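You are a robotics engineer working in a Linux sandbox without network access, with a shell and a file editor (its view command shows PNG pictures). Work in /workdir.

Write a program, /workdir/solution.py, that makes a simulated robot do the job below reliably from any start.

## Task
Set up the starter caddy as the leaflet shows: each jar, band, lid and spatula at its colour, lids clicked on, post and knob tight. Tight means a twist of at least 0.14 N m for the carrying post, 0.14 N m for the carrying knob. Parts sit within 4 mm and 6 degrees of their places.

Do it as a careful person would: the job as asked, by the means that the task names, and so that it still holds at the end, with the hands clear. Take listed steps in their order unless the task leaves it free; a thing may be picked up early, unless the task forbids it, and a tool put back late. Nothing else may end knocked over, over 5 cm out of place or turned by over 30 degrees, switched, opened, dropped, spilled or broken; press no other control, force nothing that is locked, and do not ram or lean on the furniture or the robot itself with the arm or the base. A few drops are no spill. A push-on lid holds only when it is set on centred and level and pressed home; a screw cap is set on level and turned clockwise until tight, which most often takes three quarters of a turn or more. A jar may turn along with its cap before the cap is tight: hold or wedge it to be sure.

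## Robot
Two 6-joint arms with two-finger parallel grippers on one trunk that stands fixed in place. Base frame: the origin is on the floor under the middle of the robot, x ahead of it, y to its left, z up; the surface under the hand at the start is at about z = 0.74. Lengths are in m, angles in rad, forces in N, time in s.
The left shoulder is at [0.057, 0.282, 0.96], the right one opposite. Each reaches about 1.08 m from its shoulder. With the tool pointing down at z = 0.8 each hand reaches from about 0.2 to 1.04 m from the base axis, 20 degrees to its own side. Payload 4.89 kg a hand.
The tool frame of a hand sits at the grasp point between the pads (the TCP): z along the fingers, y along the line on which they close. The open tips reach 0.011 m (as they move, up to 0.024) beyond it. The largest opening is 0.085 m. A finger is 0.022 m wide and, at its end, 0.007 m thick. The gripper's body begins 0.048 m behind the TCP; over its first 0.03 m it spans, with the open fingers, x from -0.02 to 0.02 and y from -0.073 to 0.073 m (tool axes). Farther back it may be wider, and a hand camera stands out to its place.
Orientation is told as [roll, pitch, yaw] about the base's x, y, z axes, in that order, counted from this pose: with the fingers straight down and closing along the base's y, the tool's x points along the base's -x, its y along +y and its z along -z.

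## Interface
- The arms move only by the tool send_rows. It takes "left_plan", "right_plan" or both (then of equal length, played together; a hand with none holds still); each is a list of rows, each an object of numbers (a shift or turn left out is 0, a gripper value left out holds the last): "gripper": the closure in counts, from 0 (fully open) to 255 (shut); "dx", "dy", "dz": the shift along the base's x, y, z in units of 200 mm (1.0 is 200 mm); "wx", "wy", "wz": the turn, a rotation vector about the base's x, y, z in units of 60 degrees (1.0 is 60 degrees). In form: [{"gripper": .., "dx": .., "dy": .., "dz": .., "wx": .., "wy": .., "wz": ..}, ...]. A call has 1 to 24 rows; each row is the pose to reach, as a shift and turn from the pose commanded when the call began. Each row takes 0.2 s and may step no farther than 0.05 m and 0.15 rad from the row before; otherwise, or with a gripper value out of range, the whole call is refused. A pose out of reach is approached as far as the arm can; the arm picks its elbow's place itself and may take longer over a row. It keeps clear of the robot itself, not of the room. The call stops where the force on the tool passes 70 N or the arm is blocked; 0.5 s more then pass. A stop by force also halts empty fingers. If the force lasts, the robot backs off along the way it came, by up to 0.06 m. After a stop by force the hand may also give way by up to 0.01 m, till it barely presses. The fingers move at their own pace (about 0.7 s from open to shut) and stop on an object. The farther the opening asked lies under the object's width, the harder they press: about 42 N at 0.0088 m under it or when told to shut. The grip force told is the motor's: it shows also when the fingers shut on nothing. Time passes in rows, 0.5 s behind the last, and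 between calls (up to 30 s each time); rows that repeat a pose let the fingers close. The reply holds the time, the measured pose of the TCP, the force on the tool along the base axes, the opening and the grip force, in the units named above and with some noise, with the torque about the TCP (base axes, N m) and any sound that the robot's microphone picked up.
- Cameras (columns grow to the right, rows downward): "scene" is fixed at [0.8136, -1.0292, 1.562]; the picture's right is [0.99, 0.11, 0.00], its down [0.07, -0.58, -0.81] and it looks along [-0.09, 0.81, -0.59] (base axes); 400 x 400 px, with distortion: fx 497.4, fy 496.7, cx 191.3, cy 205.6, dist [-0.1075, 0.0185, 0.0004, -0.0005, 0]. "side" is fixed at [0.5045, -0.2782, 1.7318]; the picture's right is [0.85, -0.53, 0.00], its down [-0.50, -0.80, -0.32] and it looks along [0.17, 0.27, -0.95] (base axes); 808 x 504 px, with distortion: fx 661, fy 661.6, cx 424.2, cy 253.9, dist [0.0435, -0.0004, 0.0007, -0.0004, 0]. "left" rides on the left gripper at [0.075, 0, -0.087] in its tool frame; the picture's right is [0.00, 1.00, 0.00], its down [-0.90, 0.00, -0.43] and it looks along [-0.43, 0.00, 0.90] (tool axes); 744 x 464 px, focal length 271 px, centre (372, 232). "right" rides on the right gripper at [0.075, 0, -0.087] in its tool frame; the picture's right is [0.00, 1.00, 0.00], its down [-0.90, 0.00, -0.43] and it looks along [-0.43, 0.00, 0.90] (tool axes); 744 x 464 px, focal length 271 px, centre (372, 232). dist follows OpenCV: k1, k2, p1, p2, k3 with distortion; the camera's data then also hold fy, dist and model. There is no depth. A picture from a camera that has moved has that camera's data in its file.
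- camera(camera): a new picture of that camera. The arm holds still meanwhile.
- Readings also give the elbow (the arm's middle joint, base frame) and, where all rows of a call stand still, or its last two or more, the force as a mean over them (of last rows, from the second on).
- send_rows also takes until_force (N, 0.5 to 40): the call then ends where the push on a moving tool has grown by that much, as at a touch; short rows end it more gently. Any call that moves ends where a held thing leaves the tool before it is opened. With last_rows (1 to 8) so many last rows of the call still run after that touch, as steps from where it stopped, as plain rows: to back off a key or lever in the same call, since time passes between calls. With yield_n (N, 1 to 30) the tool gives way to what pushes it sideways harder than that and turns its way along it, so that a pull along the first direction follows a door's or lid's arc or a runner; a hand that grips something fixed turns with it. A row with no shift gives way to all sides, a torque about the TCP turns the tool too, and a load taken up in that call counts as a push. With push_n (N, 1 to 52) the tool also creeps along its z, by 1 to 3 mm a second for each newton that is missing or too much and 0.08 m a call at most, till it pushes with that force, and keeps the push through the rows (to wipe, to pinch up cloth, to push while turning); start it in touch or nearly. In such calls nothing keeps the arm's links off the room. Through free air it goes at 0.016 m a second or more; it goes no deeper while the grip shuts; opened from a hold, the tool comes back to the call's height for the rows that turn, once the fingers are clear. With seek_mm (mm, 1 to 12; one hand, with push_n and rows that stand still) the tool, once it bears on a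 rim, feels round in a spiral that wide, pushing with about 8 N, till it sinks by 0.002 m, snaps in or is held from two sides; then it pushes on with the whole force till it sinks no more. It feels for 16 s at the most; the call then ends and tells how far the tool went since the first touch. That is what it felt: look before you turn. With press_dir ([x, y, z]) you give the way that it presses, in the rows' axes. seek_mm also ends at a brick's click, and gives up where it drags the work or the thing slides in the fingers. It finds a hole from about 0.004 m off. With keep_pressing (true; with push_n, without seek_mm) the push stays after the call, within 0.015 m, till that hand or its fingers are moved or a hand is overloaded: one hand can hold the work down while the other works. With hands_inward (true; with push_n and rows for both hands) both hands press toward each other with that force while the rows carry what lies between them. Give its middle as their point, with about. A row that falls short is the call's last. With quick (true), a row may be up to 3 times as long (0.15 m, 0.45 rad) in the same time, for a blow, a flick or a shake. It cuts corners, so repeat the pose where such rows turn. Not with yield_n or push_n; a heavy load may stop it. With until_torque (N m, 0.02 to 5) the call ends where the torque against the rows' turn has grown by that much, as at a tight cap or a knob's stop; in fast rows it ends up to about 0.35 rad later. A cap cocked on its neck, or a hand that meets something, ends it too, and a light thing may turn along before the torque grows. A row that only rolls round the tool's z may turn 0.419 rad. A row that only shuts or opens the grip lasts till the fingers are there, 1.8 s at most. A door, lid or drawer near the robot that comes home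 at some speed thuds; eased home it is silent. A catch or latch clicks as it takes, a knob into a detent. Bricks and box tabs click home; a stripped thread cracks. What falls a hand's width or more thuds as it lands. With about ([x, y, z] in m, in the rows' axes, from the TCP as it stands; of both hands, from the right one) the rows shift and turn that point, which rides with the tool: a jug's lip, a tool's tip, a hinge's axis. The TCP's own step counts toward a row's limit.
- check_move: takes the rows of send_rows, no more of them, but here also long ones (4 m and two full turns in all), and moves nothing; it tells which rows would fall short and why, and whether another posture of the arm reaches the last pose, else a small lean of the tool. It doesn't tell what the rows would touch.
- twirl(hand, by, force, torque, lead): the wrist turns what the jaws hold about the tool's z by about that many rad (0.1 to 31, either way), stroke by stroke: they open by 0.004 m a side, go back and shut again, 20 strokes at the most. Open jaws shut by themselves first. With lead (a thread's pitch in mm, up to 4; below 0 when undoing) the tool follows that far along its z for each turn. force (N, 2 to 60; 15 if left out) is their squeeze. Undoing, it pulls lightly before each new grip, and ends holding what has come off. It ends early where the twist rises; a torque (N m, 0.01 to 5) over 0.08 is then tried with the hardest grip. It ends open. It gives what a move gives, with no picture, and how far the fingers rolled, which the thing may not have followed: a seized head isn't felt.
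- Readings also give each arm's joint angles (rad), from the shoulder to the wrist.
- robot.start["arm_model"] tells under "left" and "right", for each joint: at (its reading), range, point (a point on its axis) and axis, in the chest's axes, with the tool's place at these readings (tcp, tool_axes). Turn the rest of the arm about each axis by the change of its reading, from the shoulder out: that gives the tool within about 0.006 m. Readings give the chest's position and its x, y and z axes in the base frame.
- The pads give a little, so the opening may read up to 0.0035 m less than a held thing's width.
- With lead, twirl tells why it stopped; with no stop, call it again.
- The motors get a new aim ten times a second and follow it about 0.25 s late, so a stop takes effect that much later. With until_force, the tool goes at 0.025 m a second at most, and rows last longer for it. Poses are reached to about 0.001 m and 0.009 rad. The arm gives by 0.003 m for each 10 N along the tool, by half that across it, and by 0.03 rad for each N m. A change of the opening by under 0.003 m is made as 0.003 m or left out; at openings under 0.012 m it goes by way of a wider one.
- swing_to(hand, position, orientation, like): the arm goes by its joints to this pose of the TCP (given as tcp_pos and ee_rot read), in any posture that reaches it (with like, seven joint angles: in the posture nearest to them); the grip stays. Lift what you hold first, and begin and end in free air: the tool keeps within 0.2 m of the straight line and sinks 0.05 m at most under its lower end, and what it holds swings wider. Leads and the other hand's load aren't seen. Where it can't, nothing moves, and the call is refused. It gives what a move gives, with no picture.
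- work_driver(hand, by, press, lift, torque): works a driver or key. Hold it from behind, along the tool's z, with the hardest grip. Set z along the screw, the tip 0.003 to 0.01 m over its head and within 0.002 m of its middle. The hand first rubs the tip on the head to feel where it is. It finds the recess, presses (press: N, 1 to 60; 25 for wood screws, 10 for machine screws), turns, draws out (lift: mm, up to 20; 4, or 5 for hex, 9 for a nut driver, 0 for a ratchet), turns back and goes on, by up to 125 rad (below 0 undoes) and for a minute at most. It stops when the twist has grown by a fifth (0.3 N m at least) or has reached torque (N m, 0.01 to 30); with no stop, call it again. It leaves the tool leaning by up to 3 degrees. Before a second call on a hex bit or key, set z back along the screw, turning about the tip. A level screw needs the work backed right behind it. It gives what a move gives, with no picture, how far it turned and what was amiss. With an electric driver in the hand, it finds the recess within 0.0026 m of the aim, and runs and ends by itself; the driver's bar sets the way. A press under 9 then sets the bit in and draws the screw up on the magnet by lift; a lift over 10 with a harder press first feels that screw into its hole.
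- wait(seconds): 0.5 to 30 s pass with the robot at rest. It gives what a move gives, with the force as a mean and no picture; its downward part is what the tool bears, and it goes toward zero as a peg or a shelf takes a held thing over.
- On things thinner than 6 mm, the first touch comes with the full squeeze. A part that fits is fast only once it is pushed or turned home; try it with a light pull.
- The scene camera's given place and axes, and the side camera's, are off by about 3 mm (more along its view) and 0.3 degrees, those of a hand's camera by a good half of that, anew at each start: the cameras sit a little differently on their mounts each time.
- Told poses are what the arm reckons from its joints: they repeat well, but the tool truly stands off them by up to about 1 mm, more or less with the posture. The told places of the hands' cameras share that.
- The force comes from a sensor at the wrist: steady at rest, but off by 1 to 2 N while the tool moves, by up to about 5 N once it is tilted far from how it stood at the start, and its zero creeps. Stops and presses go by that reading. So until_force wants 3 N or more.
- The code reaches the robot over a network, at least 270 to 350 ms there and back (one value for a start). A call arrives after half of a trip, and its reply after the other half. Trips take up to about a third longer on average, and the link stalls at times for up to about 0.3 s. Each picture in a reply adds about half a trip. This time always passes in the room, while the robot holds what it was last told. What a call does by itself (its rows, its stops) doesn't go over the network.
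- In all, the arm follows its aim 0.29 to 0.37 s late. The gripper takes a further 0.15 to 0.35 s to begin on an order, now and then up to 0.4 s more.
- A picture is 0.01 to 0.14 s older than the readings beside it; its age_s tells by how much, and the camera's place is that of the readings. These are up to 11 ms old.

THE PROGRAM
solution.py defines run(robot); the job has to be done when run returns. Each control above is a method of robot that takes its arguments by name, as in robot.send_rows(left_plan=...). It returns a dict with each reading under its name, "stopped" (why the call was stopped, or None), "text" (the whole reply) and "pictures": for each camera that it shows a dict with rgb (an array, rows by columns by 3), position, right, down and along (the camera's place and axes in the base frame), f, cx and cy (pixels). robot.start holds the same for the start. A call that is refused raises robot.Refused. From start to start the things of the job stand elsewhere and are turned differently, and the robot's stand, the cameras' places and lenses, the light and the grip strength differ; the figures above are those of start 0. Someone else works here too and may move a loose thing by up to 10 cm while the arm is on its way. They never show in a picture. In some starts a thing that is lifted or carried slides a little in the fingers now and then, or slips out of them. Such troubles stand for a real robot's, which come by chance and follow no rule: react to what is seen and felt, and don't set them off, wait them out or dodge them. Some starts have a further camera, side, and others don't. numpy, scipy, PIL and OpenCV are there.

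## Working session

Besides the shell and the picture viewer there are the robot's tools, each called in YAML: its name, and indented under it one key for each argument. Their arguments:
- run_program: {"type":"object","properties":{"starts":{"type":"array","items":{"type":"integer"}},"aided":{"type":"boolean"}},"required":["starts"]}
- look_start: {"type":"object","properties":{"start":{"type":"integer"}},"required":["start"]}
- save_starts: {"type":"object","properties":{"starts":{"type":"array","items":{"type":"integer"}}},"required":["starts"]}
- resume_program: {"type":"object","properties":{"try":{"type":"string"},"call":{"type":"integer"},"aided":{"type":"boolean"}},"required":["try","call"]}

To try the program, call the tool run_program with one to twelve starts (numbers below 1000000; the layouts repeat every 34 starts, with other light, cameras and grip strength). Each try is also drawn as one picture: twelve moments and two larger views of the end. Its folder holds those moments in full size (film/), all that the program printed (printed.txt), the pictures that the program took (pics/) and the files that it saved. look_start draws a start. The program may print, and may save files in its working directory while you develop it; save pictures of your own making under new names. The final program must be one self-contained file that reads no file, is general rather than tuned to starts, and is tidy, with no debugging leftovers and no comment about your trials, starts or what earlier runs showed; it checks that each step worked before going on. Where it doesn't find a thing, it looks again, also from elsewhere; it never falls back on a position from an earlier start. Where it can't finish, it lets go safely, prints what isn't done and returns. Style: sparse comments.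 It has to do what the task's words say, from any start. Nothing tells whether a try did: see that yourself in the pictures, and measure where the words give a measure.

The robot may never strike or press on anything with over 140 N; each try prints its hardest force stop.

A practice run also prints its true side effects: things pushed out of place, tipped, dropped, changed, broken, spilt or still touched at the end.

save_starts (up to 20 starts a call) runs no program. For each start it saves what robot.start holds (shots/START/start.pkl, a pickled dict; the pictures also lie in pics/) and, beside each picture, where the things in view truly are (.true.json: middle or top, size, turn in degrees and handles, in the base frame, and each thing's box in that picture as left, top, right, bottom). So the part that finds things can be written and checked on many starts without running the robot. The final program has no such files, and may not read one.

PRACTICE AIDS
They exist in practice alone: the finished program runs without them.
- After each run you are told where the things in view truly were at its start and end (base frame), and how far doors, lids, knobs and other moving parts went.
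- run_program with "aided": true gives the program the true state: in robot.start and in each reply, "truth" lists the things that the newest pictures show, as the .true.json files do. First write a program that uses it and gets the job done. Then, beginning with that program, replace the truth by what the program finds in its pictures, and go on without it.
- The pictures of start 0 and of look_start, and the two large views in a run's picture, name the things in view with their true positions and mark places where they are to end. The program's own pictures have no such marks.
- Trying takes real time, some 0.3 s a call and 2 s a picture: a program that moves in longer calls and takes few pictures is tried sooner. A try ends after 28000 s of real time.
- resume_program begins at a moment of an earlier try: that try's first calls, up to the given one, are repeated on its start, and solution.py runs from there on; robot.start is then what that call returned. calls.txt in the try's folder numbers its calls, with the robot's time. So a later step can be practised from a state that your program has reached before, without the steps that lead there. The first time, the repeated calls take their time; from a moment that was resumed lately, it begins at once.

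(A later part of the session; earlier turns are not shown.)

run_program:
  starts: [178,145,146,147,148,149,150,151,152,155,156,157]

```text
start 178: the program ran to its end; ended at 1586 s after 645 calls; force stops 0; side effects: none; picture: runs/026_start178/film.png
truly, at the start (base frame, m): caddy base middle [0.611, -0.041, 0.76], turned -135.0 degrees; rye starter jar middle [0.411, 0.04, 0.779], turned 18.0 degrees; level band middle [0.752, -0.162, 0.746], turned -142.0 degrees; jar spatula middle [0.831, -0.223, 0.812], turned -42.0 degrees; wheat starter jar middle [0.703, 0.138, 0.779], turned -2.0 degrees; level band middle [0.668, -0.242, 0.746], turned -51.0 degrees; jar spatula middle [0.916, -0.13, 0.812], turned -42.0 degrees; spelt starter jar middle [0.486, 0.101, 0.779], turned -33.0 degrees; level band middle [0.827, 0.01, 0.746], turned 161.0 degrees; jar spatula middle [0.774, -0.285, 0.812], turned -42.0 degrees; barley starter jar middle [0.58, 0.165, 0.779], turned -34.0 degrees; level band middle [0.781, -0.073, 0.746], turned -53.0 degrees; jar spatula middle [0.859, -0.192, 0.812], turned -42.0 degrees; long thermometer middle [1.028, -0.04, 0.75], turned 47.0 degrees; marker pen middle [0.802, -0.254, 0.81], turned -42.0 degrees; jar lid middle [0.592, 0.308, 0.748], turned -100.0 degrees
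truly, at the end (base frame, m): caddy base middle [0.611, -0.043, 0.76], turned -137.0 degrees; rye starter jar middle [0.676, -0.04, 0.789], turned 38.0 degrees; level band middle [0.676, -0.039, 0.796], turned 170.0 degrees; jar spatula middle [0.715, -0.004, 0.812], turned 42.0 degrees; wheat starter jar middle [0.603, -0.108, 0.789], turned -42.0 degrees; level band middle [0.603, -0.108, 0.796], turned -101.0 degrees; jar spatula middle [0.564, -0.144, 0.812], turned 43.0 degrees; spelt starter jar middle [0.619, 0.022, 0.789], turned -51.0 degrees; level band middle [0.619, 0.022, 0.796], turned -49.0 degrees; jar spatula middle [0.658, 0.058, 0.812], turned 42.0 degrees; barley starter jar middle [0.546, -0.046, 0.789], turned -53.0 degrees; level band middle [0.546, -0.047, 0.796], turned -74.0 degrees; jar spatula middle [0.506, -0.082, 0.812], turned 41.0 degrees; long thermometer middle [0.566, 0.005, 0.801], turned 9.0 degrees; marker pen middle [0.653, -0.088, 0.81], turned -53.0 degrees; jar lid middle [0.676, -0.04, 0.823], turned -130.0 degrees
The caddy is set up.

start 145: the program ran to its end; ended at 1540 s after 644 calls; force stops 0; side effects: none; picture: runs/026_start145/film.png
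truly, at the start (base frame, m): caddy base middle [0.66, -0.001, 0.76], turned -39.0 degrees; rye starter jar middle [0.379, 0.071, 0.779], turned -114.0 degrees; level band middle [0.749, -0.161, 0.746], turned -39.0 degrees; jar spatula middle [0.855, -0.168, 0.812], turned -46.0 degrees; wheat starter jar middle [0.601, 0.372, 0.779], turned -164.0 degrees; level band middle [0.567, -0.13, 0.746], turned -116.0 degrees; jar spatula middle [0.945, -0.08, 0.812], turned -46.0 degrees; spelt starter jar middle [0.474, 0.118, 0.779], turned -43.0 degrees; level band middle [0.863, 0.066, 0.746], turned -32.0 degrees; jar spatula middle [0.795, -0.227, 0.812], turned -46.0 degrees; barley starter jar middle [0.6, 0.226, 0.779], turned -32.0 degrees; level band middle [0.819, -0.1, 0.746], turned -45.0 degrees; jar spatula middle [0.885, -0.139, 0.812], turned -46.0 degrees; long thermometer middle [0.913, -0.108, 0.801], turned -46.0 degrees; marker pen middle [0.825, -0.197, 0.81], turned -46.0 degrees; jar lid middle [0.533, 0.294, 0.748], turned -130.0 degrees
truly, at the end (base frame, m): caddy base middle [0.661, -0.001, 0.76], turned -39.0 degrees; rye starter jar middle [0.649, 0.063, 0.789], turned -124.0 degrees; level band middle [0.65, 0.064, 0.796], turned 37.0 degrees; jar spatula middle [0.607, 0.097, 0.812], turned -40.0 degrees; wheat starter jar middle [0.726, 0.0, 0.789], turned 145.0 degrees; level band middle [0.727, 0.0, 0.796], turned -26.0 degrees; jar spatula middle [0.767, -0.034, 0.812], turned -38.0 degrees; spelt starter jar middle [0.596, -0.002, 0.789], turned -43.0 degrees; level band middle [0.596, -0.002, 0.796], turned -153.0 degrees; jar spatula middle [0.554, 0.032, 0.812], turned -40.0 degrees; barley starter jar middle [0.673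, -0.065, 0.789], turned -62.0 degrees; level band middle [0.673, -0.065, 0.796], turned 26.0 degrees; jar spatula middle [0.713, -0.099, 0.812], turned -39.0 degrees; long thermometer middle [0.619, -0.052, 0.801], turned -46.0 degrees; marker pen middle [0.7, 0.047, 0.81], turned -32.0 degrees; jar lid middle [0.649, 0.063, 0.823], turned -159.0 degrees
The caddy is set up.

start 146: the program ran to its end; ended at 1590 s after 649 calls; force stops 0; side effects: none; picture: runs/026_start146/film.png
truly, at the start (base frame, m): caddy base middle [0.586, -0.002, 0.76], turned -121.0 degrees; rye starter jar middle [0.377, 0.075, 0.779], turned 51.0 degrees; level band middle [0.71, -0.121, 0.746], turned -40.0 degrees; jar spatula middle [0.84, -0.156, 0.812], turned -47.0 degrees; wheat starter jar middle [0.682, 0.22, 0.779], turned -110.0 degrees; level band middle [0.68, -0.231, 0.746], turned -128.0 degrees; jar spatula middle [0.932, -0.07, 0.812], turned -47.0 degrees; spelt starter jar middle [0.456, 0.145, 0.779], turned -17.0 degrees; level band middle [0.84, 0.082, 0.746], turned 126.0 degrees; jar spatula middle [0.779, -0.213, 0.812], turned -47.0 degrees; barley starter jar middle [0.529, 0.23, 0.779], turned -49.0 degrees; level band middle [0.811, -0.05, 0.746], turned -51.0 degrees; jar spatula middle [0.871, -0.127, 0.812], turned -47.0 degrees; long thermometer middle [0.899, -0.098, 0.801], turned -47.0 degrees; marker pen middle [0.809, -0.185, 0.81], turned -47.0 degrees; jar lid middle [0.518, 0.35, 0.748], turned 43.0 degrees
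truly, at the end (base frame, m): caddy base middle [0.585, -0.002, 0.76], turned -121.0 degrees; rye starter jar middle [0.647, 0.018, 0.789], turned 111.0 degrees; level band middle [0.647, 0.018, 0.796], turned -81.0 degrees; jar spatula middle [0.674, 0.065, 0.812], turned -122.0 degrees; wheat starter jar middle [0.595, -0.066, 0.789], turned -140.0 degrees; level band middle [0.594, -0.066, 0.796], turned -167.0 degrees; jar spatula middle [0.567, -0.112, 0.812], turned -124.0 degrees; spelt starter jar middle [0.575, 0.062, 0.789], turned -27.0 degrees; level band middle [0.575, 0.063, 0.796], turned 107.0 degrees; jar spatula middle [0.602, 0.108, 0.812], turned -122.0 degrees; barley starter jar middle [0.523, -0.023, 0.789], turned -70.0 degrees; level band middle [0.524, -0.023, 0.796], turned 80.0 degrees; jar spatula middle [0.495, -0.068, 0.812], turned -122.0 degrees; long thermometer middle [0.529, 0.032, 0.801], turned 43.0 degrees; marker pen middle [0.637, -0.034, 0.81], turned -47.0 degrees; jar lid middle [0.647, 0.018, 0.823], turned 12.0 degrees
The caddy is set up.

start 147: the program ran to its end; ended at 1537 s after 603 calls; force stops 0; side effects: none; picture: runs/026_start147/film.png
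truly, at the start (base frame, m): caddy base middle [0.773, 0.042, 0.76], turned -85.0 degrees; rye starter jar middle [0.608, 0.121, 0.779], turned 131.0 degrees; level band middle [0.691, -0.164, 0.746], turned -98.0 degrees; jar spatula middle [0.663, -0.263, 0.812], turned -88.0 degrees; wheat starter jar middle [0.92, 0.195, 0.779], turned 9.0 degrees; level band middle [0.606, -0.021, 0.746], turned -143.0 degrees; jar spatula middle [0.789, -0.259, 0.812], turned -88.0 degrees; spelt starter jar middle [0.626, 0.218, 0.779], turned 20.0 degrees; level band middle [0.909, -0.141, 0.746], turned -81.0 degrees; jar spatula middle [0.579, -0.265, 0.812], turned -88.0 degrees; barley starter jar middle [0.831, 0.226, 0.779], turned 71.0 degrees; level band middle [0.819, -0.173, 0.746], turned -111.0 degrees; jar spatula middle [0.705, -0.262, 0.812], turned -88.0 degrees; long thermometer middle [0.938, -0.029, 0.75], turned 164.0 degrees; marker pen middle [0.621, -0.264, 0.81], turned -88.0 degrees; jar lid middle [0.939, 0.285, 0.748], turned 129.0 degrees
truly, at the end (base frame, m): caddy base middle [0.773, 0.042, 0.76], turned -86.0 degrees; rye starter jar middle [0.811, 0.095, 0.789], turned 161.0 degrees; level band middle [0.811, 0.095, 0.796], turned -59.0 degrees; jar spatula middle [0.807, 0.148, 0.812], turned -85.0 degrees; wheat starter jar middle [0.818, -0.005, 0.789], turned 19.0 degrees; level band middle [0.819, -0.004, 0.796], turned -162.0 degrees; jar spatula middle [0.822, -0.058, 0.812], turned -86.0 degrees; spelt starter jar middle [0.727, 0.089, 0.789], turned 10.0 degrees; level band middle [0.727, 0.09, 0.796], turned -81.0 degrees; jar spatula middle [0.723, 0.142, 0.812], turned -86.0 degrees; barley starter jar middle [0.735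, -0.011, 0.789], turned 71.0 degrees; level band middle [0.735, -0.01, 0.796], turned -61.0 degrees; jar spatula middle [0.739, -0.064, 0.812], turned -87.0 degrees; long thermometer middle [0.708, 0.037, 0.801], turned 116.0 degrees; marker pen middle [0.834, 0.047, 0.81], turned -58.0 degrees; jar lid middle [0.811, 0.095, 0.823], turned 139.0 degrees
The caddy is set up.

start 148: the program ran to its end; ended at 1517 s after 607 calls; force stops 0; side effects: none; picture: runs/026_start148/film.png
truly, at the start (base frame, m): caddy base middle [0.708, 0.031, 0.76], turned -160.0 degrees; rye starter jar middle [0.6, 0.228, 0.779], turned -136.0 degrees; level band middle [0.711, -0.148, 0.746], turned -95.0 degrees; jar spatula middle [0.73, -0.264, 0.812], turned -91.0 degrees; wheat starter jar middle [0.9, 0.221, 0.779], turned 7.0 degrees; level band middle [0.608, -0.154, 0.746], turned -97.0 degrees; jar spatula middle [0.856, -0.267, 0.812], turned -91.0 degrees; spelt starter jar middle [0.707, 0.225, 0.779], turned -79.0 degrees; level band middle [0.92, -0.142, 0.746], turned -121.0 degrees; jar spatula middle [0.646, -0.263, 0.812], turned -91.0 degrees; barley starter jar middle [0.815, 0.218, 0.779], turned -84.0 degrees; level band middle [0.805, -0.16, 0.746], turned -74.0 degrees; jar spatula middle [0.772, -0.265, 0.812], turned -91.0 degrees; long thermometer middle [0.814, -0.264, 0.801], turned -91.0 degrees; marker pen middle [0.688, -0.263, 0.81], turned -91.0 degrees; jar lid middle [0.943, 0.306, 0.748], turned 172.0 degrees
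truly, at the end (base frame, m): caddy base middle [0.708, 0.031, 0.76], turned -160.0 degrees; rye starter jar middle [0.77, 0.008, 0.789], turned 174.0 degrees; level band middle [0.77, 0.008, 0.796], turned -165.0 degrees; jar spatula middle [0.819, 0.026, 0.812], turned 19.0 degrees; wheat starter jar middle [0.675, -0.026, 0.789], turned -74.0 degrees; level band middle [0.676, -0.026, 0.796], turned 33.0 degrees; jar spatula middle [0.625, -0.044, 0.812], turned 20.0 degrees; spelt starter jar middle [0.741, 0.087, 0.789], turned -49.0 degrees; level band middle [0.741, 0.088, 0.796], turned -30.0 degrees; jar spatula middle [0.791, 0.106, 0.812], turned -160.0 degrees; barley starter jar middle [0.647, 0.053, 0.789], turned -104.0 degrees; level band middle [0.647, 0.053, 0.796], turned 16.0 degrees; jar spatula middle [0.597, 0.035, 0.812], turned 19.0 degrees; long thermometer middle [0.686, 0.092, 0.801], turned -1.0 degrees; marker pen middle [0.729, -0.028, 0.81], turned -121.0 degrees; jar lid middle [0.77, 0.008, 0.823], turned 121.0 degrees
The caddy is set up.

start 149: the program ran to its end; ended at 1474 s after 600 calls; force stops 0; side effects: none; picture: runs/026_start149/film.png
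truly, at the start (base frame, m): caddy base middle [0.661, 0.011, 0.76], turned -45.0 degrees; rye starter jar middle [0.467, 0.002, 0.779], turned 85.0 degrees; level band middle [0.749, -0.151, 0.746], turned -42.0 degrees; jar spatula middle [0.872, -0.157, 0.812], turned -46.0 degrees; wheat starter jar middle [0.585, 0.254, 0.779], turned -98.0 degrees; level band middle [0.682, -0.235, 0.746], turned 13.0 degrees; jar spatula middle [0.963, -0.069, 0.812], turned -46.0 degrees; spelt starter jar middle [0.497, 0.088, 0.779], turned -44.0 degrees; level band middle [0.89, -0.005, 0.746], turned 40.0 degrees; jar spatula middle [0.812, -0.215, 0.812], turned -46.0 degrees; barley starter jar middle [0.537, 0.188, 0.779], turned -47.0 degrees; level band middle [0.806, -0.087, 0.746], turned -47.0 degrees; jar spatula middle [0.903, -0.128, 0.812], turned -46.0 degrees; long thermometer middle [0.931, -0.097, 0.801], turned -46.0 degrees; marker pen middle [0.842, -0.186, 0.81], turned -46.0 degrees; jar lid middle [0.624, 0.352, 0.748], turned -175.0 degrees
truly, at the end (base frame, m): caddy base middle [0.66, 0.011, 0.76], turned -45.0 degrees; rye starter jar middle [0.654, 0.076, 0.789], turned 95.0 degrees; level band middle [0.654, 0.077, 0.796], turned 8.0 degrees; jar spatula middle [0.617, 0.113, 0.812], turned -46.0 degrees; wheat starter jar middle [0.726, 0.006, 0.789], turned -149.0 degrees; level band middle [0.725, 0.005, 0.796], turned 53.0 degrees; jar spatula middle [0.762, -0.032, 0.812], turned -45.0 degrees; spelt starter jar middle [0.595, 0.016, 0.789], turned -44.0 degrees; level band middle [0.596, 0.017, 0.796], turned 49.0 degrees; jar spatula middle [0.557, 0.054, 0.812], turned -46.0 degrees; barley starter jar middle [0.666, -0.053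, 0.789], turned -87.0 degrees; level band middle [0.666, -0.053, 0.796], turned -166.0 degrees; jar spatula middle [0.704, -0.091, 0.812], turned -48.0 degrees; long thermometer middle [0.613, -0.036, 0.801], turned -46.0 degrees; marker pen middle [0.703, 0.055, 0.81], turned -26.0 degrees; jar lid middle [0.654, 0.076, 0.823], turned -135.0 degrees
The caddy is set up.

start 150: the program ran to its end; ended at 1864 s after 842 calls; force stops 0; side effects: none; picture: runs/026_start150/film.png
truly, at the start (base frame, m): caddy base middle [0.661, 0.152, 0.76], turned -45.0 degrees; rye starter jar middle [0.482, 0.077, 0.779], turned -97.0 degrees; level band middle [0.765, -0.041, 0.746], turned -51.0 degrees; jar spatula middle [0.848, -0.074, 0.812], turned -46.0 degrees; wheat starter jar middle [0.684, 0.317, 0.779], turned -45.0 degrees; level band middle [0.687, -0.108, 0.746], turned 172.0 degrees; jar spatula middle [0.939, 0.014, 0.812], turned -46.0 degrees; spelt starter jar middle [0.492, 0.259, 0.779], turned 55.0 degrees; level band middle [0.846, 0.173, 0.746], turned -173.0 degrees; jar spatula middle [0.788, -0.132, 0.812], turned -46.0 degrees; barley starter jar middle [0.546, 0.381, 0.779], turned 118.0 degrees; level band middle [0.819, 0.03, 0.746], turned -57.0 degrees; jar spatula middle [0.878, -0.044, 0.812], turned -46.0 degrees; long thermometer middle [0.616, -0.016, 0.75], turned -141.0 degrees; marker pen middle [0.818, -0.103, 0.81], turned -46.0 degrees; jar lid middle [0.633, 0.503, 0.748], turned 123.0 degrees
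truly, at the end (base frame, m): caddy base middle [0.661, 0.152, 0.76], turned -45.0 degrees; rye starter jar middle [0.656, 0.217, 0.789], turned 33.0 degrees; level band middle [0.657, 0.217, 0.796], turned 18.0 degrees; jar spatula middle [0.618, 0.254, 0.812], turned -45.0 degrees; wheat starter jar middle [0.727, 0.146, 0.789], turned -95.0 degrees; level band middle [0.727, 0.146, 0.796], turned -118.0 degrees; jar spatula middle [0.764, 0.109, 0.812], turned -44.0 degrees; spelt starter jar middle [0.597, 0.158, 0.789], turned 46.0 degrees; level band middle [0.597, 0.158, 0.796], turned 57.0 degrees; jar spatula middle [0.559, 0.195, 0.812], turned -45.0 degrees; barley starter jar middle [0.667, 0.087, 0.789], turned 68.0 degrees; level band middle [0.667, 0.087, 0.796], turned -167.0 degrees; jar spatula middle [0.705, 0.049, 0.812], turned -46.0 degrees; long thermometer middle [0.615, 0.105, 0.801], turned 140.0 degrees; marker pen middle [0.705, 0.196, 0.81], turned -24.0 degrees; jar lid middle [0.656, 0.217, 0.823], turned 73.0 degrees
The caddy is set up.

start 151: the program ran to its end; ended at 1778 s after 777 calls; force stops 0; side effects: none; picture: runs/026_start151/film.png
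truly, at the start (base frame, m): caddy base middle [0.602, -0.018, 0.76], turned -47.0 degrees; rye starter jar middle [0.399, -0.032, 0.779], turned 157.0 degrees; level band middle [0.715, -0.217, 0.746], turned -68.0 degrees; jar spatula middle [0.799, -0.276, 0.812], turned -41.0 degrees; wheat starter jar middle [0.683, 0.203, 0.779], turned 165.0 degrees; level band middle [0.632, -0.289, 0.746], turned 26.0 degrees; jar spatula middle [0.882, -0.18, 0.812], turned -41.0 degrees; spelt starter jar middle [0.452, 0.07, 0.779], turned -45.0 degrees; level band middle [0.874, -0.044, 0.746], turned -147.0 degrees; jar spatula middle [0.745, -0.339, 0.812], turned -41.0 degrees; barley starter jar middle [0.572, 0.192, 0.779], turned -39.0 degrees; level band middle [0.76, -0.104, 0.746], turned -47.0 degrees; jar spatula middle [0.827, -0.244, 0.812], turned -41.0 degrees; long thermometer middle [1.038, -0.035, 0.75], turned -7.0 degrees; marker pen middle [0.772, -0.308, 0.81], turned -41.0 degrees; jar lid middle [0.604, 0.299, 0.748], turned -128.0 degrees
truly, at the end (base frame, m): caddy base middle [0.601, -0.018, 0.76], turned -48.0 degrees; rye starter jar middle [0.599, 0.047, 0.789], turned 175.0 degrees; level band middle [0.599, 0.047, 0.796], turned -39.0 degrees; jar spatula middle [0.563, 0.087, 0.812], turned -48.0 degrees; wheat starter jar middle [0.665, -0.027, 0.789], turned 165.0 degrees; level band middle [0.665, -0.026, 0.796], turned 66.0 degrees; jar spatula middle [0.701, -0.066, 0.812], turned -48.0 degrees; spelt starter jar middle [0.536, -0.008, 0.789], turned -55.0 degrees; level band middle [0.536, -0.008, 0.796], turned -127.0 degrees; jar spatula middle [0.501, 0.031, 0.812], turned -49.0 degrees; barley starter jar middle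 [0.603, -0.083, 0.789], turned -39.0 degrees; level band middle [0.603, -0.082, 0.796], turned 26.0 degrees; jar spatula middle [0.638, -0.123, 0.812], turned -49.0 degrees; long thermometer middle [0.552, -0.062, 0.801], turned 96.0 degrees; marker pen middle [0.646, 0.024, 0.81], turned -11.0 degrees; jar lid middle [0.599, 0.047, 0.824], turned -168.0 degrees
The caddy is set up.

start 152: the program ran to its end; ended at 1550 s after 652 calls; force stops 0; side effects: none; picture: runs/026_start152/film.png
truly, at the start (base frame, m): caddy base middle [0.644, 0.014, 0.76], turned -38.0 degrees; rye starter jar middle [0.37, 0.058, 0.779], turned 65.0 degrees; level band middle [0.744, -0.137, 0.746], turned -49.0 degrees; jar spatula middle [0.88, -0.164, 0.812], turned -49.0 degrees; wheat starter jar middle [0.592, 0.265, 0.779], turned -90.0 degrees; level band middle [0.673, -0.222, 0.746], turned 57.0 degrees; jar spatula middle [0.975, -0.081, 0.812], turned -49.0 degrees; spelt starter jar middle [0.469, 0.126, 0.779], turned -51.0 degrees; level band middle [0.93, 0.003, 0.746], turned -131.0 degrees; jar spatula middle [0.817, -0.22, 0.812], turned -49.0 degrees; barley starter jar middle [0.549, 0.185, 0.779], turned -52.0 degrees; level band middle [0.838, -0.068, 0.746], turned -57.0 degrees; jar spatula middle [0.911, -0.137, 0.812], turned -49.0 degrees; long thermometer middle [0.808, -0.265, 0.75], turned -64.0 degrees; marker pen middle [0.848, -0.192, 0.81], turned -49.0 degrees; jar lid middle [0.568, 0.391, 0.748], turned 134.0 degrees
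truly, at the end (base frame, m): caddy base middle [0.643, 0.014, 0.76], turned -38.0 degrees; rye starter jar middle [0.63, 0.077, 0.789], turned 55.0 degrees; level band middle [0.629, 0.077, 0.796], turned 1.0 degrees; jar spatula middle [0.588, 0.11, 0.812], turned -38.0 degrees; wheat starter jar middle [0.709, 0.016, 0.789], turned -130.0 degrees; level band middle [0.709, 0.016, 0.796], turned 95.0 degrees; jar spatula middle [0.75, -0.017, 0.812], turned -38.0 degrees; spelt starter jar middle [0.578, 0.011, 0.789], turned -47.0 degrees; level band middle [0.579, 0.011, 0.796], turned -121.0 degrees; jar spatula middle [0.535, 0.044, 0.812], turned -38.0 degrees; barley starter jar middle [0.657, -0.05, 0.789], turned -121.0 degrees; level band middle [0.657, -0.05, 0.796], turned -28.0 degrees; jar spatula middle [0.699, -0.083, 0.812], turned -38.0 degrees; long thermometer middle [0.607, -0.038, 0.801], turned 46.0 degrees; marker pen middle [0.681, 0.062, 0.81], turned -29.0 degrees; jar lid middle [0.63, 0.077, 0.823], turned 94.0 degrees
The caddy is set up.

start 155: the program ran to its end; ended at 1531 s after 621 calls; force stops 0; side effects: none; picture: runs/026_start155/film.png
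truly, at the start (base frame, m): caddy base middle [0.634, -0.024, 0.76], turned -41.0 degrees; rye starter jar middle [0.459, -0.105, 0.779], turned -108.0 degrees; level band middle [0.703, -0.203, 0.746], turned -42.0 degrees; jar spatula middle [0.801, -0.279, 0.812], turned -45.0 degrees; wheat starter jar middle [0.681, 0.167, 0.779], turned 11.0 degrees; level band middle [0.643, -0.271, 0.746], turned 73.0 degrees; jar spatula middle [0.89, -0.19, 0.812], turned -45.0 degrees; spelt starter jar middle [0.485, 0.088, 0.779], turned 48.0 degrees; level band middle [0.857, -0.013, 0.746], turned -57.0 degrees; jar spatula middle [0.741, -0.339, 0.812], turned -45.0 degrees; barley starter jar middle [0.554, 0.154, 0.779], turned 27.0 degrees; level band middle [0.795, -0.163, 0.746], turned 12.0 degrees; jar spatula middle [0.831, -0.25, 0.812], turned -45.0 degrees; long thermometer middle [0.993, -0.089, 0.75], turned 83.0 degrees; marker pen middle [0.771, -0.309, 0.81], turned -45.0 degrees; jar lid middle [0.549, 0.311, 0.748], turned 94.0 degrees
truly, at the end (base frame, m): caddy base middle [0.634, -0.024, 0.76], turned -41.0 degrees; rye starter jar middle [0.624, 0.04, 0.789], turned -78.0 degrees; level band middle [0.624, 0.041, 0.796], turned 17.0 degrees; jar spatula middle [0.584, 0.076, 0.812], turned -44.0 degrees; wheat starter jar middle [0.7, -0.025, 0.789], turned 21.0 degrees; level band middle [0.7, -0.025, 0.796], turned 112.0 degrees; jar spatula middle [0.739, -0.061, 0.812], turned -41.0 degrees; spelt starter jar middle [0.569, -0.022, 0.789], turned 28.0 degrees; level band middle [0.569, -0.022, 0.796], turned -27.0 degrees; jar spatula middle [0.529, 0.013, 0.812], turned -42.0 degrees; barley starter jar middle [0.644, -0.088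, 0.789], turned 27.0 degrees; level band middle [0.644, -0.088, 0.796], turned -118.0 degrees; jar spatula middle [0.683, -0.124, 0.812], turned -43.0 degrees; long thermometer middle [0.59, -0.073, 0.801], turned 128.0 degrees; marker pen middle [0.674, 0.023, 0.81], turned -15.0 degrees; jar lid middle [0.624, 0.04, 0.823], turned 64.0 degrees
The caddy is set up.

start 156: the program ran to its end; ended at 1475 s after 591 calls; force stops 0; side effects: none; picture: runs/026_start156/film.png
truly, at the start (base frame, m): caddy base middle [0.658, 0.093, 0.76], turned -45.0 degrees; rye starter jar middle [0.526, -0.01, 0.779], turned -120.0 degrees; level band middle [0.745, -0.074, 0.746], turned -42.0 degrees; jar spatula middle [0.829, -0.163, 0.812], turned -48.0 degrees; wheat starter jar middle [0.665, 0.301, 0.779], turned -121.0 degrees; level band middle [0.682, -0.165, 0.746], turned -52.0 degrees; jar spatula middle [0.923, -0.079, 0.812], turned -48.0 degrees; spelt starter jar middle [0.43, 0.067, 0.779], turned 36.0 degrees; level band middle [0.852, 0.113, 0.746], turned 85.0 degrees; jar spatula middle [0.767, -0.219, 0.812], turned -48.0 degrees; barley starter jar middle [0.548, 0.254, 0.779], turned -55.0 degrees; level band middle [0.809, -0.014, 0.746], turned -51.0 degrees; jar spatula middle [0.86, -0.135, 0.812], turned -48.0 degrees; long thermometer middle [0.89, -0.106, 0.801], turned -48.0 degrees; marker pen middle [0.798, -0.191, 0.81], turned -48.0 degrees; jar lid middle [0.606, 0.425, 0.748], turned -8.0 degrees
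truly, at the end (base frame, m): caddy base middle [0.658, 0.092, 0.76], turned -45.0 degrees; rye starter jar middle [0.653, 0.157, 0.789], turned -41.0 degrees; level band middle [0.653, 0.157, 0.796], turned 38.0 degrees; jar spatula middle [0.614, 0.195, 0.812], turned -46.0 degrees; wheat starter jar middle [0.724, 0.086, 0.789], turned -172.0 degrees; level band middle [0.724, 0.087, 0.796], turned 18.0 degrees; jar spatula middle [0.761, 0.049, 0.812], turned -45.0 degrees; spelt starter jar middle [0.593, 0.098, 0.789], turned 46.0 degrees; level band middle [0.593, 0.098, 0.796], turned -45.0 degrees; jar spatula middle [0.555, 0.135, 0.812], turned -45.0 degrees; barley starter jar middle [0.664, 0.026, 0.789], turned -94.0 degrees; level band middle [0.664, 0.026, 0.796], turned -161.0 degrees; jar spatula middle [0.701, -0.01, 0.812], turned -45.0 degrees; long thermometer middle [0.612, 0.046, 0.801], turned -48.0 degrees; marker pen middle [0.701, 0.136, 0.81], turned -28.0 degrees; jar lid middle [0.653, 0.157, 0.823], turned -48.0 degrees
The caddy is set up.

start 157: the program ran to its end; ended at 1474 s after 586 calls; force stops 0; side effects: none; picture: runs/026_start157/film.png
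truly, at the start (base frame, m): caddy base middle [0.696, 0.046, 0.76], turned -45.0 degrees; rye starter jar middle [0.481, 0.048, 0.779], turned 14.0 degrees; level band middle [0.745, -0.16, 0.746], turned -46.0 degrees; jar spatula middle [0.851, -0.192, 0.812], turned -43.0 degrees; wheat starter jar middle [0.737, 0.226, 0.779], turned -178.0 degrees; level band middle [0.629, -0.144, 0.746], turned -71.0 degrees; jar spatula middle [0.937, -0.1, 0.812], turned -43.0 degrees; spelt starter jar middle [0.504, 0.173, 0.779], turned 44.0 degrees; level band middle [0.904, 0.079, 0.746], turned -65.0 degrees; jar spatula middle [0.794, -0.254, 0.812], turned -43.0 degrees; barley starter jar middle [0.613, 0.229, 0.779], turned 138.0 degrees; level band middle [0.838, -0.072, 0.746], turned -21.0 degrees; jar spatula middle [0.88, -0.162, 0.812], turned -43.0 degrees; long thermometer middle [0.907, -0.13, 0.801], turned -43.0 degrees; marker pen middle [0.823, -0.223, 0.81], turned -43.0 degrees; jar lid middle [0.611, 0.381, 0.748], turned -65.0 degrees
truly, at the end (base frame, m): caddy base middle [0.696, 0.046, 0.76], turned -45.0 degrees; rye starter jar middle [0.691, 0.11, 0.789], turned 94.0 degrees; level band middle [0.691, 0.111, 0.796], turned 3.0 degrees; jar spatula middle [0.653, 0.149, 0.812], turned -45.0 degrees; wheat starter jar middle [0.762, 0.04, 0.789], turned 132.0 degrees; level band middle [0.762, 0.04, 0.796], turned 9.0 degrees; jar spatula middle [0.799, 0.003, 0.812], turned -45.0 degrees; spelt starter jar middle [0.632, 0.051, 0.789], turned 34.0 degrees; level band middle [0.632, 0.051, 0.796], turned 5.0 degrees; jar spatula middle [0.594, 0.089, 0.812], turned -45.0 degrees; barley starter jar middle [0.702, -0.018, 0.789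], turned 108.0 degrees; level band middle [0.702, -0.018, 0.796], turned 9.0 degrees; jar spatula middle [0.739, -0.057, 0.812], turned -47.0 degrees; long thermometer middle [0.65, 0.0, 0.801], turned -32.0 degrees; marker pen middle [0.74, 0.089, 0.81], turned -23.0 degrees; jar lid middle [0.691, 0.11, 0.823], turned -26.0 degrees
The caddy is set up.
```

```bash
cd /workdir; python dev/sumlog.py '026*'; cat dev/sumlog.py; ls runs/026_start178
```

```text
== 026_start145 | The caddy is set up. cpu 53
       ! 650 left ['stopped in row 6 (left hand): the held thing left the tool; the commanded pose is now the measured one']
   TROUBLE the yellow jar slipped out of the fingers
   2 probes: thermometer t 1450 right lean 7 w 36.0 54.0 cost 0.8 
  prop [0.9, 0.7, 0.3] [0.1, -7.5, 104.9] [-0.5, -0.9, 1.3]
  confirm thermometer 127 0.87 0.8 [0.7, -0.6, -0.7] [-56.7, -56.3] mid [0.5, -3.5]  
  confirm thermometer 128 0.86 0.72 [0.7, -0.0, 0.4] [-61.8, -66.2] mid [0.3, -3.6]  
== 026_start146 | The caddy is set up. cpu 64
   TROUBLE the red jar is not where it was
       missing blue band
   TROUBLE the thermometer does not stay still in the fingers
  prop [-0.3, 0.9, 0.4] [0.3, -7.3, 105.0] [1.5, 0.0, 1.6]
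  confirm thermometer 141 0.65 0.69 [0.1, -0.0, -1.1] [-76.5, 39.7] mid [0.3, -3.7]  
  confirm thermometer 142 0.9 0.77 [0.2, 0.1, 0.2] [-72.3, 35.3] mid [0.2, -3.4]  
== 026_start147 | The caddy is set up. cpu 48
  prop [0.2, 0.8, 0.1] [0.2, -7.4, 104.8] [-0.7, 0.6, -0.5]
  confirm thermometer 117 0.88 0.81 [0.1, -0.2, -0.1] [-74.4, -0.9] mid [-0.1, -3.1]  
  confirm thermometer 118 0.92 0.73 [-0.1, -0.5, 0.2] [-79.3, -0.3] mid [0.2, -3.6]  
== 026_start148 | The caddy is set up. cpu 47
  prop [-0.2, 1.5, -0.2] [-0.1, -7.0, 104.4] [0.3, 0.3, -0.6]
  confirm thermometer 119 0.65 0.57 [-0.6, -0.4, -1.0] [-23.8, 78.6] mid [0.4, -3.4]  
  confirm thermometer 120 0.85 0.72 [0.3, -0.1, -0.1] [-34.7, 73.3] mid [0.2, -3.4]  
== 026_start149 | The caddy is set up. cpu 52
   TROUBLE the red jar is not where it was
  prop [-0.0, 1.3, 0.4] [0.1, -7.3, 105.1] [-1.7, 1.3, 2.0]
  confirm thermometer 123 0.87 0.86 [0.1, -0.1, -0.7] [-59.8, -58.1] mid [0.1, -3.7]  
  confirm thermometer 124 0.89 0.73 [-0.1, 0.4, 0.3] [-65.0, -67.4] mid [-0.2, -4.0]  
== 026_start150 | The caddy is set up. cpu 66
   TROUBLE the red jar is not where it was
   2 probes: pen t 1343 right lean 7 w 14.0 32.0 cost 0.4 
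   6 probes: pen t 1343 right lean 7 w 14.0 32.0 cost 0.4 
   12 probes: pen t 1343 right lean 7 w 14.0 32.0 cost 0.4 
   TROUBLE the pen did not go in
  prop [0.4, 0.6, 0.8] [-0.1, -7.4, 105.5] [1.4, -0.9, 2.3]
  confirm thermometer 162 0.78 0.73 [0.4, -0.6, 0.7] [-61.0, -53.8] mid [0.5, -3.7]  
  confirm thermometer 163 0.88 0.72 [0.4, -0.3, 0.6] [-64.2, -62.0] mid [0.4, -3.9]  
== 026_start151 | The caddy is set up. cpu 91
   2 probes: red jar t 631 right lean 0 w 48.0 66.0 cost 0.6 
   TROUBLE the blue lid was not between the fingers
       ! 1285 right ['stopped in row 9 (right hand): the held thing left the tool; the commanded pose is now the measured one']
   TROUBLE the yellow spatula slipped out of the fingers
   2 probes: yellow spatula t 1347 right lean 52 w 11.0 29.0 cost 8.4 
  prop [-0.0, 0.9, -2.3] [0.0, -7.3, 102.3] [-0.2, -5.6, -0.1]
  confirm thermometer 143 0.88 0.74 [-0.1, 0.1, -0.8] [7.4, -21.2] mid [1.0, 0.4]  
  confirm thermometer 144 0.86 0.64 [0.4, 0.1, 0.6] [-49.6, -83.4] mid [1.8, -3.8]  
   TROUBLE the thermometer stands askew
   2 probes: thermometer t 1623 right lean 0 w 36.0 54.0 cost 0.3 
  prop [0.1, 0.4, 0.7] [-0.1, -7.9, 105.4] [0.3, 0.5, 0.8]
  confirm thermometer 153 0.83 0.74 [0.7, -0.8, -0.5] [-61.5, -45.7] mid [0.7, -3.3]  
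   TROUBLE the yellow spatula stands askew
  confirm thermometer 154 0.89 0.7 [0.3, -0.1, 0.5] [-61.0, -57.0] mid [0.4, -3.5]  
  confirm thermometer 163 0.89 0.72 [0.2, -0.2, -0.1] [-64.3, -56.0] mid [0.6, -3.6]  
== 026_start152 | The caddy is set up. cpu 59
       ! 547 right ['stopped in row 7 (right hand): the held thing left the tool; the commanded pose is now the measured one']
   TROUBLE the blue jar slipped out of the fingers
   blue jar t 567 left lean -52 w 52.5 70.5 cost 10.1 HALFWAY
  prop [-1.0, 0.1, 0.5] [7.5, -0.2, 105.1] [0.9, -1.2, 2.8]
  confirm thermometer 133 0.81 0.76 [-0.3, -0.5, 0.3] [70.1, -52.8] mid [4.0, -0.5]  
  confirm thermometer 134 0.81 0.75 [-0.4, -0.6, 0.3] [68.8, -52.8] mid [3.9, -0.7]  
== 026_start155 | The caddy is set up. cpu 73
   thermometer t 1368 right lean 112 w 36.0 54.0 cost 6.9 HALFWAY
  prop [0.2, 0.2, 0.9] [0.2, -7.5, 105.6] [1.5, -1.0, 1.0]
  confirm thermometer 126 0.84 0.81 [-0.3, 0.2, 0.2] [-45.9, -56.3] mid [-0.2, -3.1]  
  confirm thermometer 127 0.9 0.75 [-0.1, 0.3, 0.4] [-55.4, -67.9] mid [-0.1, -3.7]  
== 026_start156 | The caddy is set up. cpu 48
  prop [1.0, 0.9, -0.3] [0.6, -7.7, 104.3] [0.3, -0.2, 1.3]
  confirm thermometer 117 0.87 0.67 [0.0, -0.1, -0.7] [-56.6, -58.9] mid [0.2, -3.6]  
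  confirm thermometer 118 0.89 0.71 [0.5, -0.1, 0.4] [-66.9, -62.1] mid [0.2, -3.8]  
== 026_start157 | The caddy is set up. cpu 48
  prop [-0.6, 1.7, -0.1] [-0.5, -6.9, 104.6] [0.6, -0.2, -0.1]
  confirm thermometer 117 0.91 0.85 [-0.3, 0.3, -0.6] [-54.6, -54.4] mid [-0.4, -3.4]  
  confirm thermometer 118 0.9 0.77 [0.0, 0.4, 0.2] [-60.3, -59.6] mid [-0.3, -3.5]  
== 026_start178 | The caddy is set up. cpu 75
   TROUBLE the red jar is not where it was
   TROUBLE the red jar is not where it was
   thermometer t 1421 right lean 98 w 5.0 23.0 cost 11.4 HALFWAY
  prop [0.2, 0.8, 0.2] [-0.1, -7.5, 104.9] [2.2, -0.9, -1.8]
  confirm thermometer 139 0.89 0.79 [-0.4, -0.2, 0.1] [-55.6, 66.5] mid [0.2, -4.0]  
  confirm thermometer 140 0.86 0.72 [-0.0, -0.7, 0.1] [-58.4, 73.4] mid [0.1, -3.8]  
import sys,glob,re
for d in [d for p in sys.argv[1:] for d in sorted(glob.glob('/workdir/runs/'+p))]:
    try: T=open(d+'/log.txt').read().splitlines()
    except Exception: print(d,'no log'); continue
    print('==',d.split('/')[-1],'|',open(d+'/printed.txt').read().strip()[-300:].replace('\n',' / '),T[-1])
    cur='';n=0;out=[]
    for l in T:
        if re.match(r'^(\w+ )?\w+ t \d+',l): cur=l;n=0; 
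        if 'HALFWAY' in l or 'blocked' in l or l.startswith(('TROUBLE','Traceback','guess thermometer x')) or 'Error' in l or 'SKIPPED' in l or 'missing' in l or (l.startswith('    !') and 'snap' not in l and 'click' not in l): out.append('   '+l[:170])
        if l.startswith('  probe') and ' 4 ' in l:
            n+=1
            if n in(2,6,12): out.append(f'   {n} probes: {cur[:60]}')
        if l.startswith('  confirm thermometer') or l.startswith('  prop'): out.append(l[:170])
    print('\n'.join(out))
calls.txt
film
film.png
log.pkl
log.txt
pics
printed.txt
solution.py
world.pkl
```

```bash
cd /workdir; grep -v "cand\|^found\|  base" runs/026_start150/log.txt | awk '/^pen t/{f=1} f' | cut -c1-190 | head -110
```

```text
pen t 1343 right lean 7 w 14.0 32.0 cost 0.4 
  sight 114 0.81 0.83 [0.1, 1.1, 0.0] tilt [1.7, 0.2]
  gripped 14.4 31.2 [-0.1, -0.1, -0.2]
  hold 116 0.92 [-0.5, 0.1, -0.0] 0.0 
  hold 117 0.42 [-19.8, 0.6, -0.4] 10.3 
  hold 118 0.68 [19.7, -0.3, 0.2] 10.3 
  hold 119 0.42 [-11.8, 0.1, 0.4] 6.2 
  hold 120 0.78 [0.0, 0.1, -0.0] 0.0 
  probe [0.0, 0.0] [-0.3, -0.1] 4 True height 23.1 of 22.0 [0.0, -0.1] [0.7, 0.6, 0.6]
  hold 121 0.8 [0.0, -0.1, -0.0] 0.0 
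  probe [0.0, 0.0] [-0.3, -0.4] 4 True height 23.0 of 22.0 [0.4, 0.0] [0.3, 0.3, 0.9]
  hold 122 0.87 [0.0, 0.0, -0.0] 0.0 
  probe [0.8, 0.5] [-0.3, 0.1] 4 True height 23.0 of 22.0 [-0.2, -0.1] [0.8, 0.9, 0.6]
  hold 123 0.81 [0.0, 0.0, -0.0] 0.0 
  probe [-0.8, -0.5] [-0.1, 0.3] 4 True height 23.0 of 22.0 [-0.1, 0.4] [0.4, 0.5, 0.9]
  hold 124 0.83 [0.0, 0.0, -0.0] 0.0 
  probe [-0.0, 0.9] [-0.1, -0.1] 4 True height 22.9 of 22.0 [-0.0, -0.1] [0.4, 0.8, 0.6]
  hold 125 0.85 [0.0, 0.1, -0.0] 0.0 
  probe [0.8, -0.4] [0.0, -0.2] 4 True height 23.1 of 22.0 [0.2, -0.5] [0.3, 0.7, 1.0]
  hold 126 0.79 [0.0, 0.0, -0.0] 0.0 
  probe [-0.8, 0.4] [0.2, 0.4] 4 True height 23.3 of 22.0 [0.0, 0.5] [0.6, 0.5, 0.6]
  hold 127 0.88 [0.0, 0.0, -0.0] 0.0 
  probe [0.0, -0.9] [-0.3, 0.0] 4 True height 23.1 of 22.0 [0.1, 0.3] [0.5, 0.3, 0.3]
  hold 128 0.89 [0.0, -0.0, -0.0] 0.0 
  probe [0.7, 1.4] [0.2, 0.1] 4 True height 23.1 of 22.0 [0.9, 0.4] [0.7, -0.3, 0.8]
  hold 129 0.86 [0.0, -0.0, -0.0] 0.0 
  probe [1.6, 0.1] [0.3, 0.2] 4 True height 23.2 of 22.0 [0.1, -0.0] [0.2, 0.7, 1.0]
  hold 130 0.88 [0.0, 0.1, -0.0] 0.0 
  probe [-1.6, -0.1] [-0.1, -0.1] 4 True height 23.2 of 22.0 [-0.0, -0.4] [0.6, -0.5, 0.9]
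  hold 131 0.86 [0.0, 0.0, -0.0] 0.0 
  probe [-0.7, -1.4] [0.1, -0.1] 4 True height 23.2 of 22.0 [-0.0, -0.5] [1.0, 0.3, 1.0]
  hold 132 0.83 [0.0, -0.0, -0.0] 0.0 
  probe [1.5, 1.0] [0.3, 0.2] 4 True height 23.0 of 22.0 [0.2, 0.3] [0.5, 0.4, 1.1]
  hold 133 0.96 [0.0, -0.0, -0.0] 0.0 
  probe [-1.5, -1.0] [0.2, 0.0] 4 True height 23.1 of 22.0 [0.3, 0.1] [0.7, 0.0, 0.2]
  hold 134 0.87 [0.0, 0.1, -0.0] 0.0 
  probe [-0.9, 1.3] [0.5, 0.3] 4 True height 23.0 of 22.0 [0.4, 0.2] [0.8, 0.3, 0.8]
  hold 135 0.86 [0.0, 0.0, -0.0] 0.0 
  probe [0.9, -1.3] [0.1, -0.4] 4 True height 23.4 of 22.0 [-0.2, -0.3] [0.2, 1.0, 0.9]
  hold 136 0.88 [0.0, 0.0, -0.0] 0.0 
  probe [-0.1, 1.8] [-0.4, 0.4] 4 True height 23.1 of 22.0 [-0.4, 0.2] [0.7, 0.6, 0.9]
  hold 137 0.87 [0.0, 0.0, -0.0] 0.0 
  probe [1.6, -0.8] [0.4, -0.2] 4 True height 23.1 of 22.0 [0.7, 0.3] [0.6, 0.6, 1.1]
  hold 138 0.86 [0.0, -0.0, -0.0] 0.0 
  probe [-1.6, 0.8] [-0.1, 0.2] 4 True height 23.3 of 22.0 [0.1, -0.1] [0.5, 0.4, 0.7]
  hold 139 0.87 [0.0, 0.0, -0.0] 0.0 
  probe [0.1, -1.8] [-0.1, 0.2] 4 True height 23.4 of 22.0 [-0.3, 0.3] [1.1, 1.0, 0.8]
  hold 140 0.84 [0.0, 0.0, -0.0] 0.0 
  probe [1.5, 1.9] [-0.3, -0.5] 4 True height 23.3 of 22.0 [-0.4, -0.7] [1.6, 0.9, 0.9]
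  hold 141 0.91 [0.0, -0.0, -0.0] 0.0 
  probe [2.3, 0.6] [-0.3, 0.1] 4 True height 23.2 of 22.0 [-0.6, 0.0] [1.4, 1.1, 0.7]
  hold 142 0.86 [0.0, 0.0, -0.0] 0.0 
  probe [-2.3, -0.6] [-0.3, 0.3] 4 True height 23.2 of 22.0 [0.0, 0.4] [0.5, 0.0, 1.8]
  hold 143 0.91 [0.0, -0.0, -0.0] 0.0 
  probe [-1.5, -1.9] [0.0, -0.0] 4 True height 23.3 of 22.0 [-0.6, -0.2] [0.7, 0.5, 1.0]
  hold 144 0.85 [0.0, 0.0, -0.0] 0.0 
  probe [2.3, 1.5] [0.2, -0.1] 4 True height 23.1 of 22.0 [0.1, -0.4] [1.3, 0.9, 1.2]
  hold 145 0.86 [0.0, 0.0, -0.0] 0.0 
  probe [-2.3, -1.5] [-0.1, 0.2] 4 True height 23.2 of 22.0 [-0.5, 0.1] [0.9, 0.4, 1.9]
TROUBLE the pen did not go in
  hold 146 0.74 [11.0, -0.4, 1.1] 5.3 
  hold 147 0.91 [0.1, -0.1, 0.0] 0.0 
  probe [0.0, 0.0] [-0.0, 0.3] 4 True height 1.7 of 26.0 [-0.3, 0.1] [0.4, 0.2, 2.1]
  probe [0.0, 0.0] [-0.0, 0.3] 7 True height 1.7 of 26.0 [-0.3, 0.2] [0.7, 0.0, 1.7]
  probe [0.0, 0.0] [-0.0, 0.3] 10 True height 1.7 of 26.0 [-0.3, 0.2] [0.4, 0.1, 2.1]
  locate pen [818.8, -102.2, 787.0] [148, 149, 150] 0.76 [818.4, -102.8, 746.0]
  close [148, 149, 150, 151, 152] 0.77 [818.3, -102.6, 746.0] 0 
pen t 1720 right lean 7 w 14.0 32.0 cost 0.4 
  sight 153 0.83 0.91 [0.7, 0.4, -0.0] tilt [4.3, 3.6]
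  gripped 14.1 31.4 [-0.3, -0.7, -0.0]
  hold 155 0.93 [0.1, 0.6, -0.0] 0.1 
  hold 156 0.79 [-0.1, -0.3, -0.1] 0.0 
  probe [0.0, 0.0] [0.2, -0.2] 4 True height 0.4 of 22.0 [0.3, 0.0] [1.2, 0.3, 1.0]
  confirm pen 157 0.75 0.95 [-0.0, 0.0, 0.3] [0.9, 0.9] mid [-0.0, 0.1]  
thermometer t 1774 right lean 49 w 36.0 54.0 cost 2.9 
  sight 158 0.8 0.64 [-0.1, 1.5, 0.0] tilt [-644.9, 747.0]
  gripped 35.9 28.4 [0.0, 0.4, 0.2]
  hold 160 0.64 [0.0, 2.5, 0.0] 1.3 
  hold 161 0.73 [-0.0, 1.3, -0.0] 0.6 
  swing 1.0 
  probe [0.0, 0.0] [-0.1, -0.1] 4 True height 0.7 of 22.0 [0.1, 0.3] [2.2, -1.2, 2.5]
  prop [0.4, 0.6, 0.8] [-0.1, -7.4, 105.5] [1.4, -0.9, 2.3]
  confirm thermometer 162 0.78 0.73 [0.4, -0.6, 0.7] [-61.0, -53.8] mid [0.5, -3.7]  
  confirm knob 163 0.83 0.64 [-0.2, -0.2, 0.2] [1.6, -0.0] mid [-0.0, -0.2]  
  confirm blue lid 163 0.84 0.73 [-0.0, -0.0, -1.2] [-8.9, 2.0] mid [-0.1, -0.1]  
  confirm green lid 163 0.91 0.77 [0.6, -0.5, -1.1] [0.1, -4.2] mid [0.8, 0.1]  
  confirm yellow lid 163 0.8 0.77 [0.7, -0.4, -1.1] [5.7, -6.7] mid [0.9, 0.2]  
  confirm red lid 163 0.85 0.74 [0.5, -0.3, -1.2] [3.6, 0.8] mid [0.6, 0.2]  
  confirm blue spatula 163 0.8 0.8 [-0.4, -0.6, 0.2] [3.3, -1.1] mid [0.3, -0.6] -1 
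  confirm green spatula 163 0.88 0.85 [-0.1, 0.3, 0.3] [0.6, -1.2] mid [-0.2, 0.1] -1 
  confirm yellow spatula 163 0.74 0.83 [0.1, -0.3, 0.3] [0.2, -1.5] mid [0.4, -0.2] 0 
  confirm red spatula 163 0.79 0.81 [-0.3, -0.1, 0.5] [-4.7, -4.3] mid [-0.2, -0.7] -1 
  confirm pen 163 0.52 0.84 [-0.4, 0.3, 0.6] [1.1, -7.7] mid [-0.1, -0.4]  
  confirm thermometer 163 0.88 0.72 [0.4, -0.3, 0.6] [-64.2, -62.0] mid [0.4, -3.9]  
cpu 66
```

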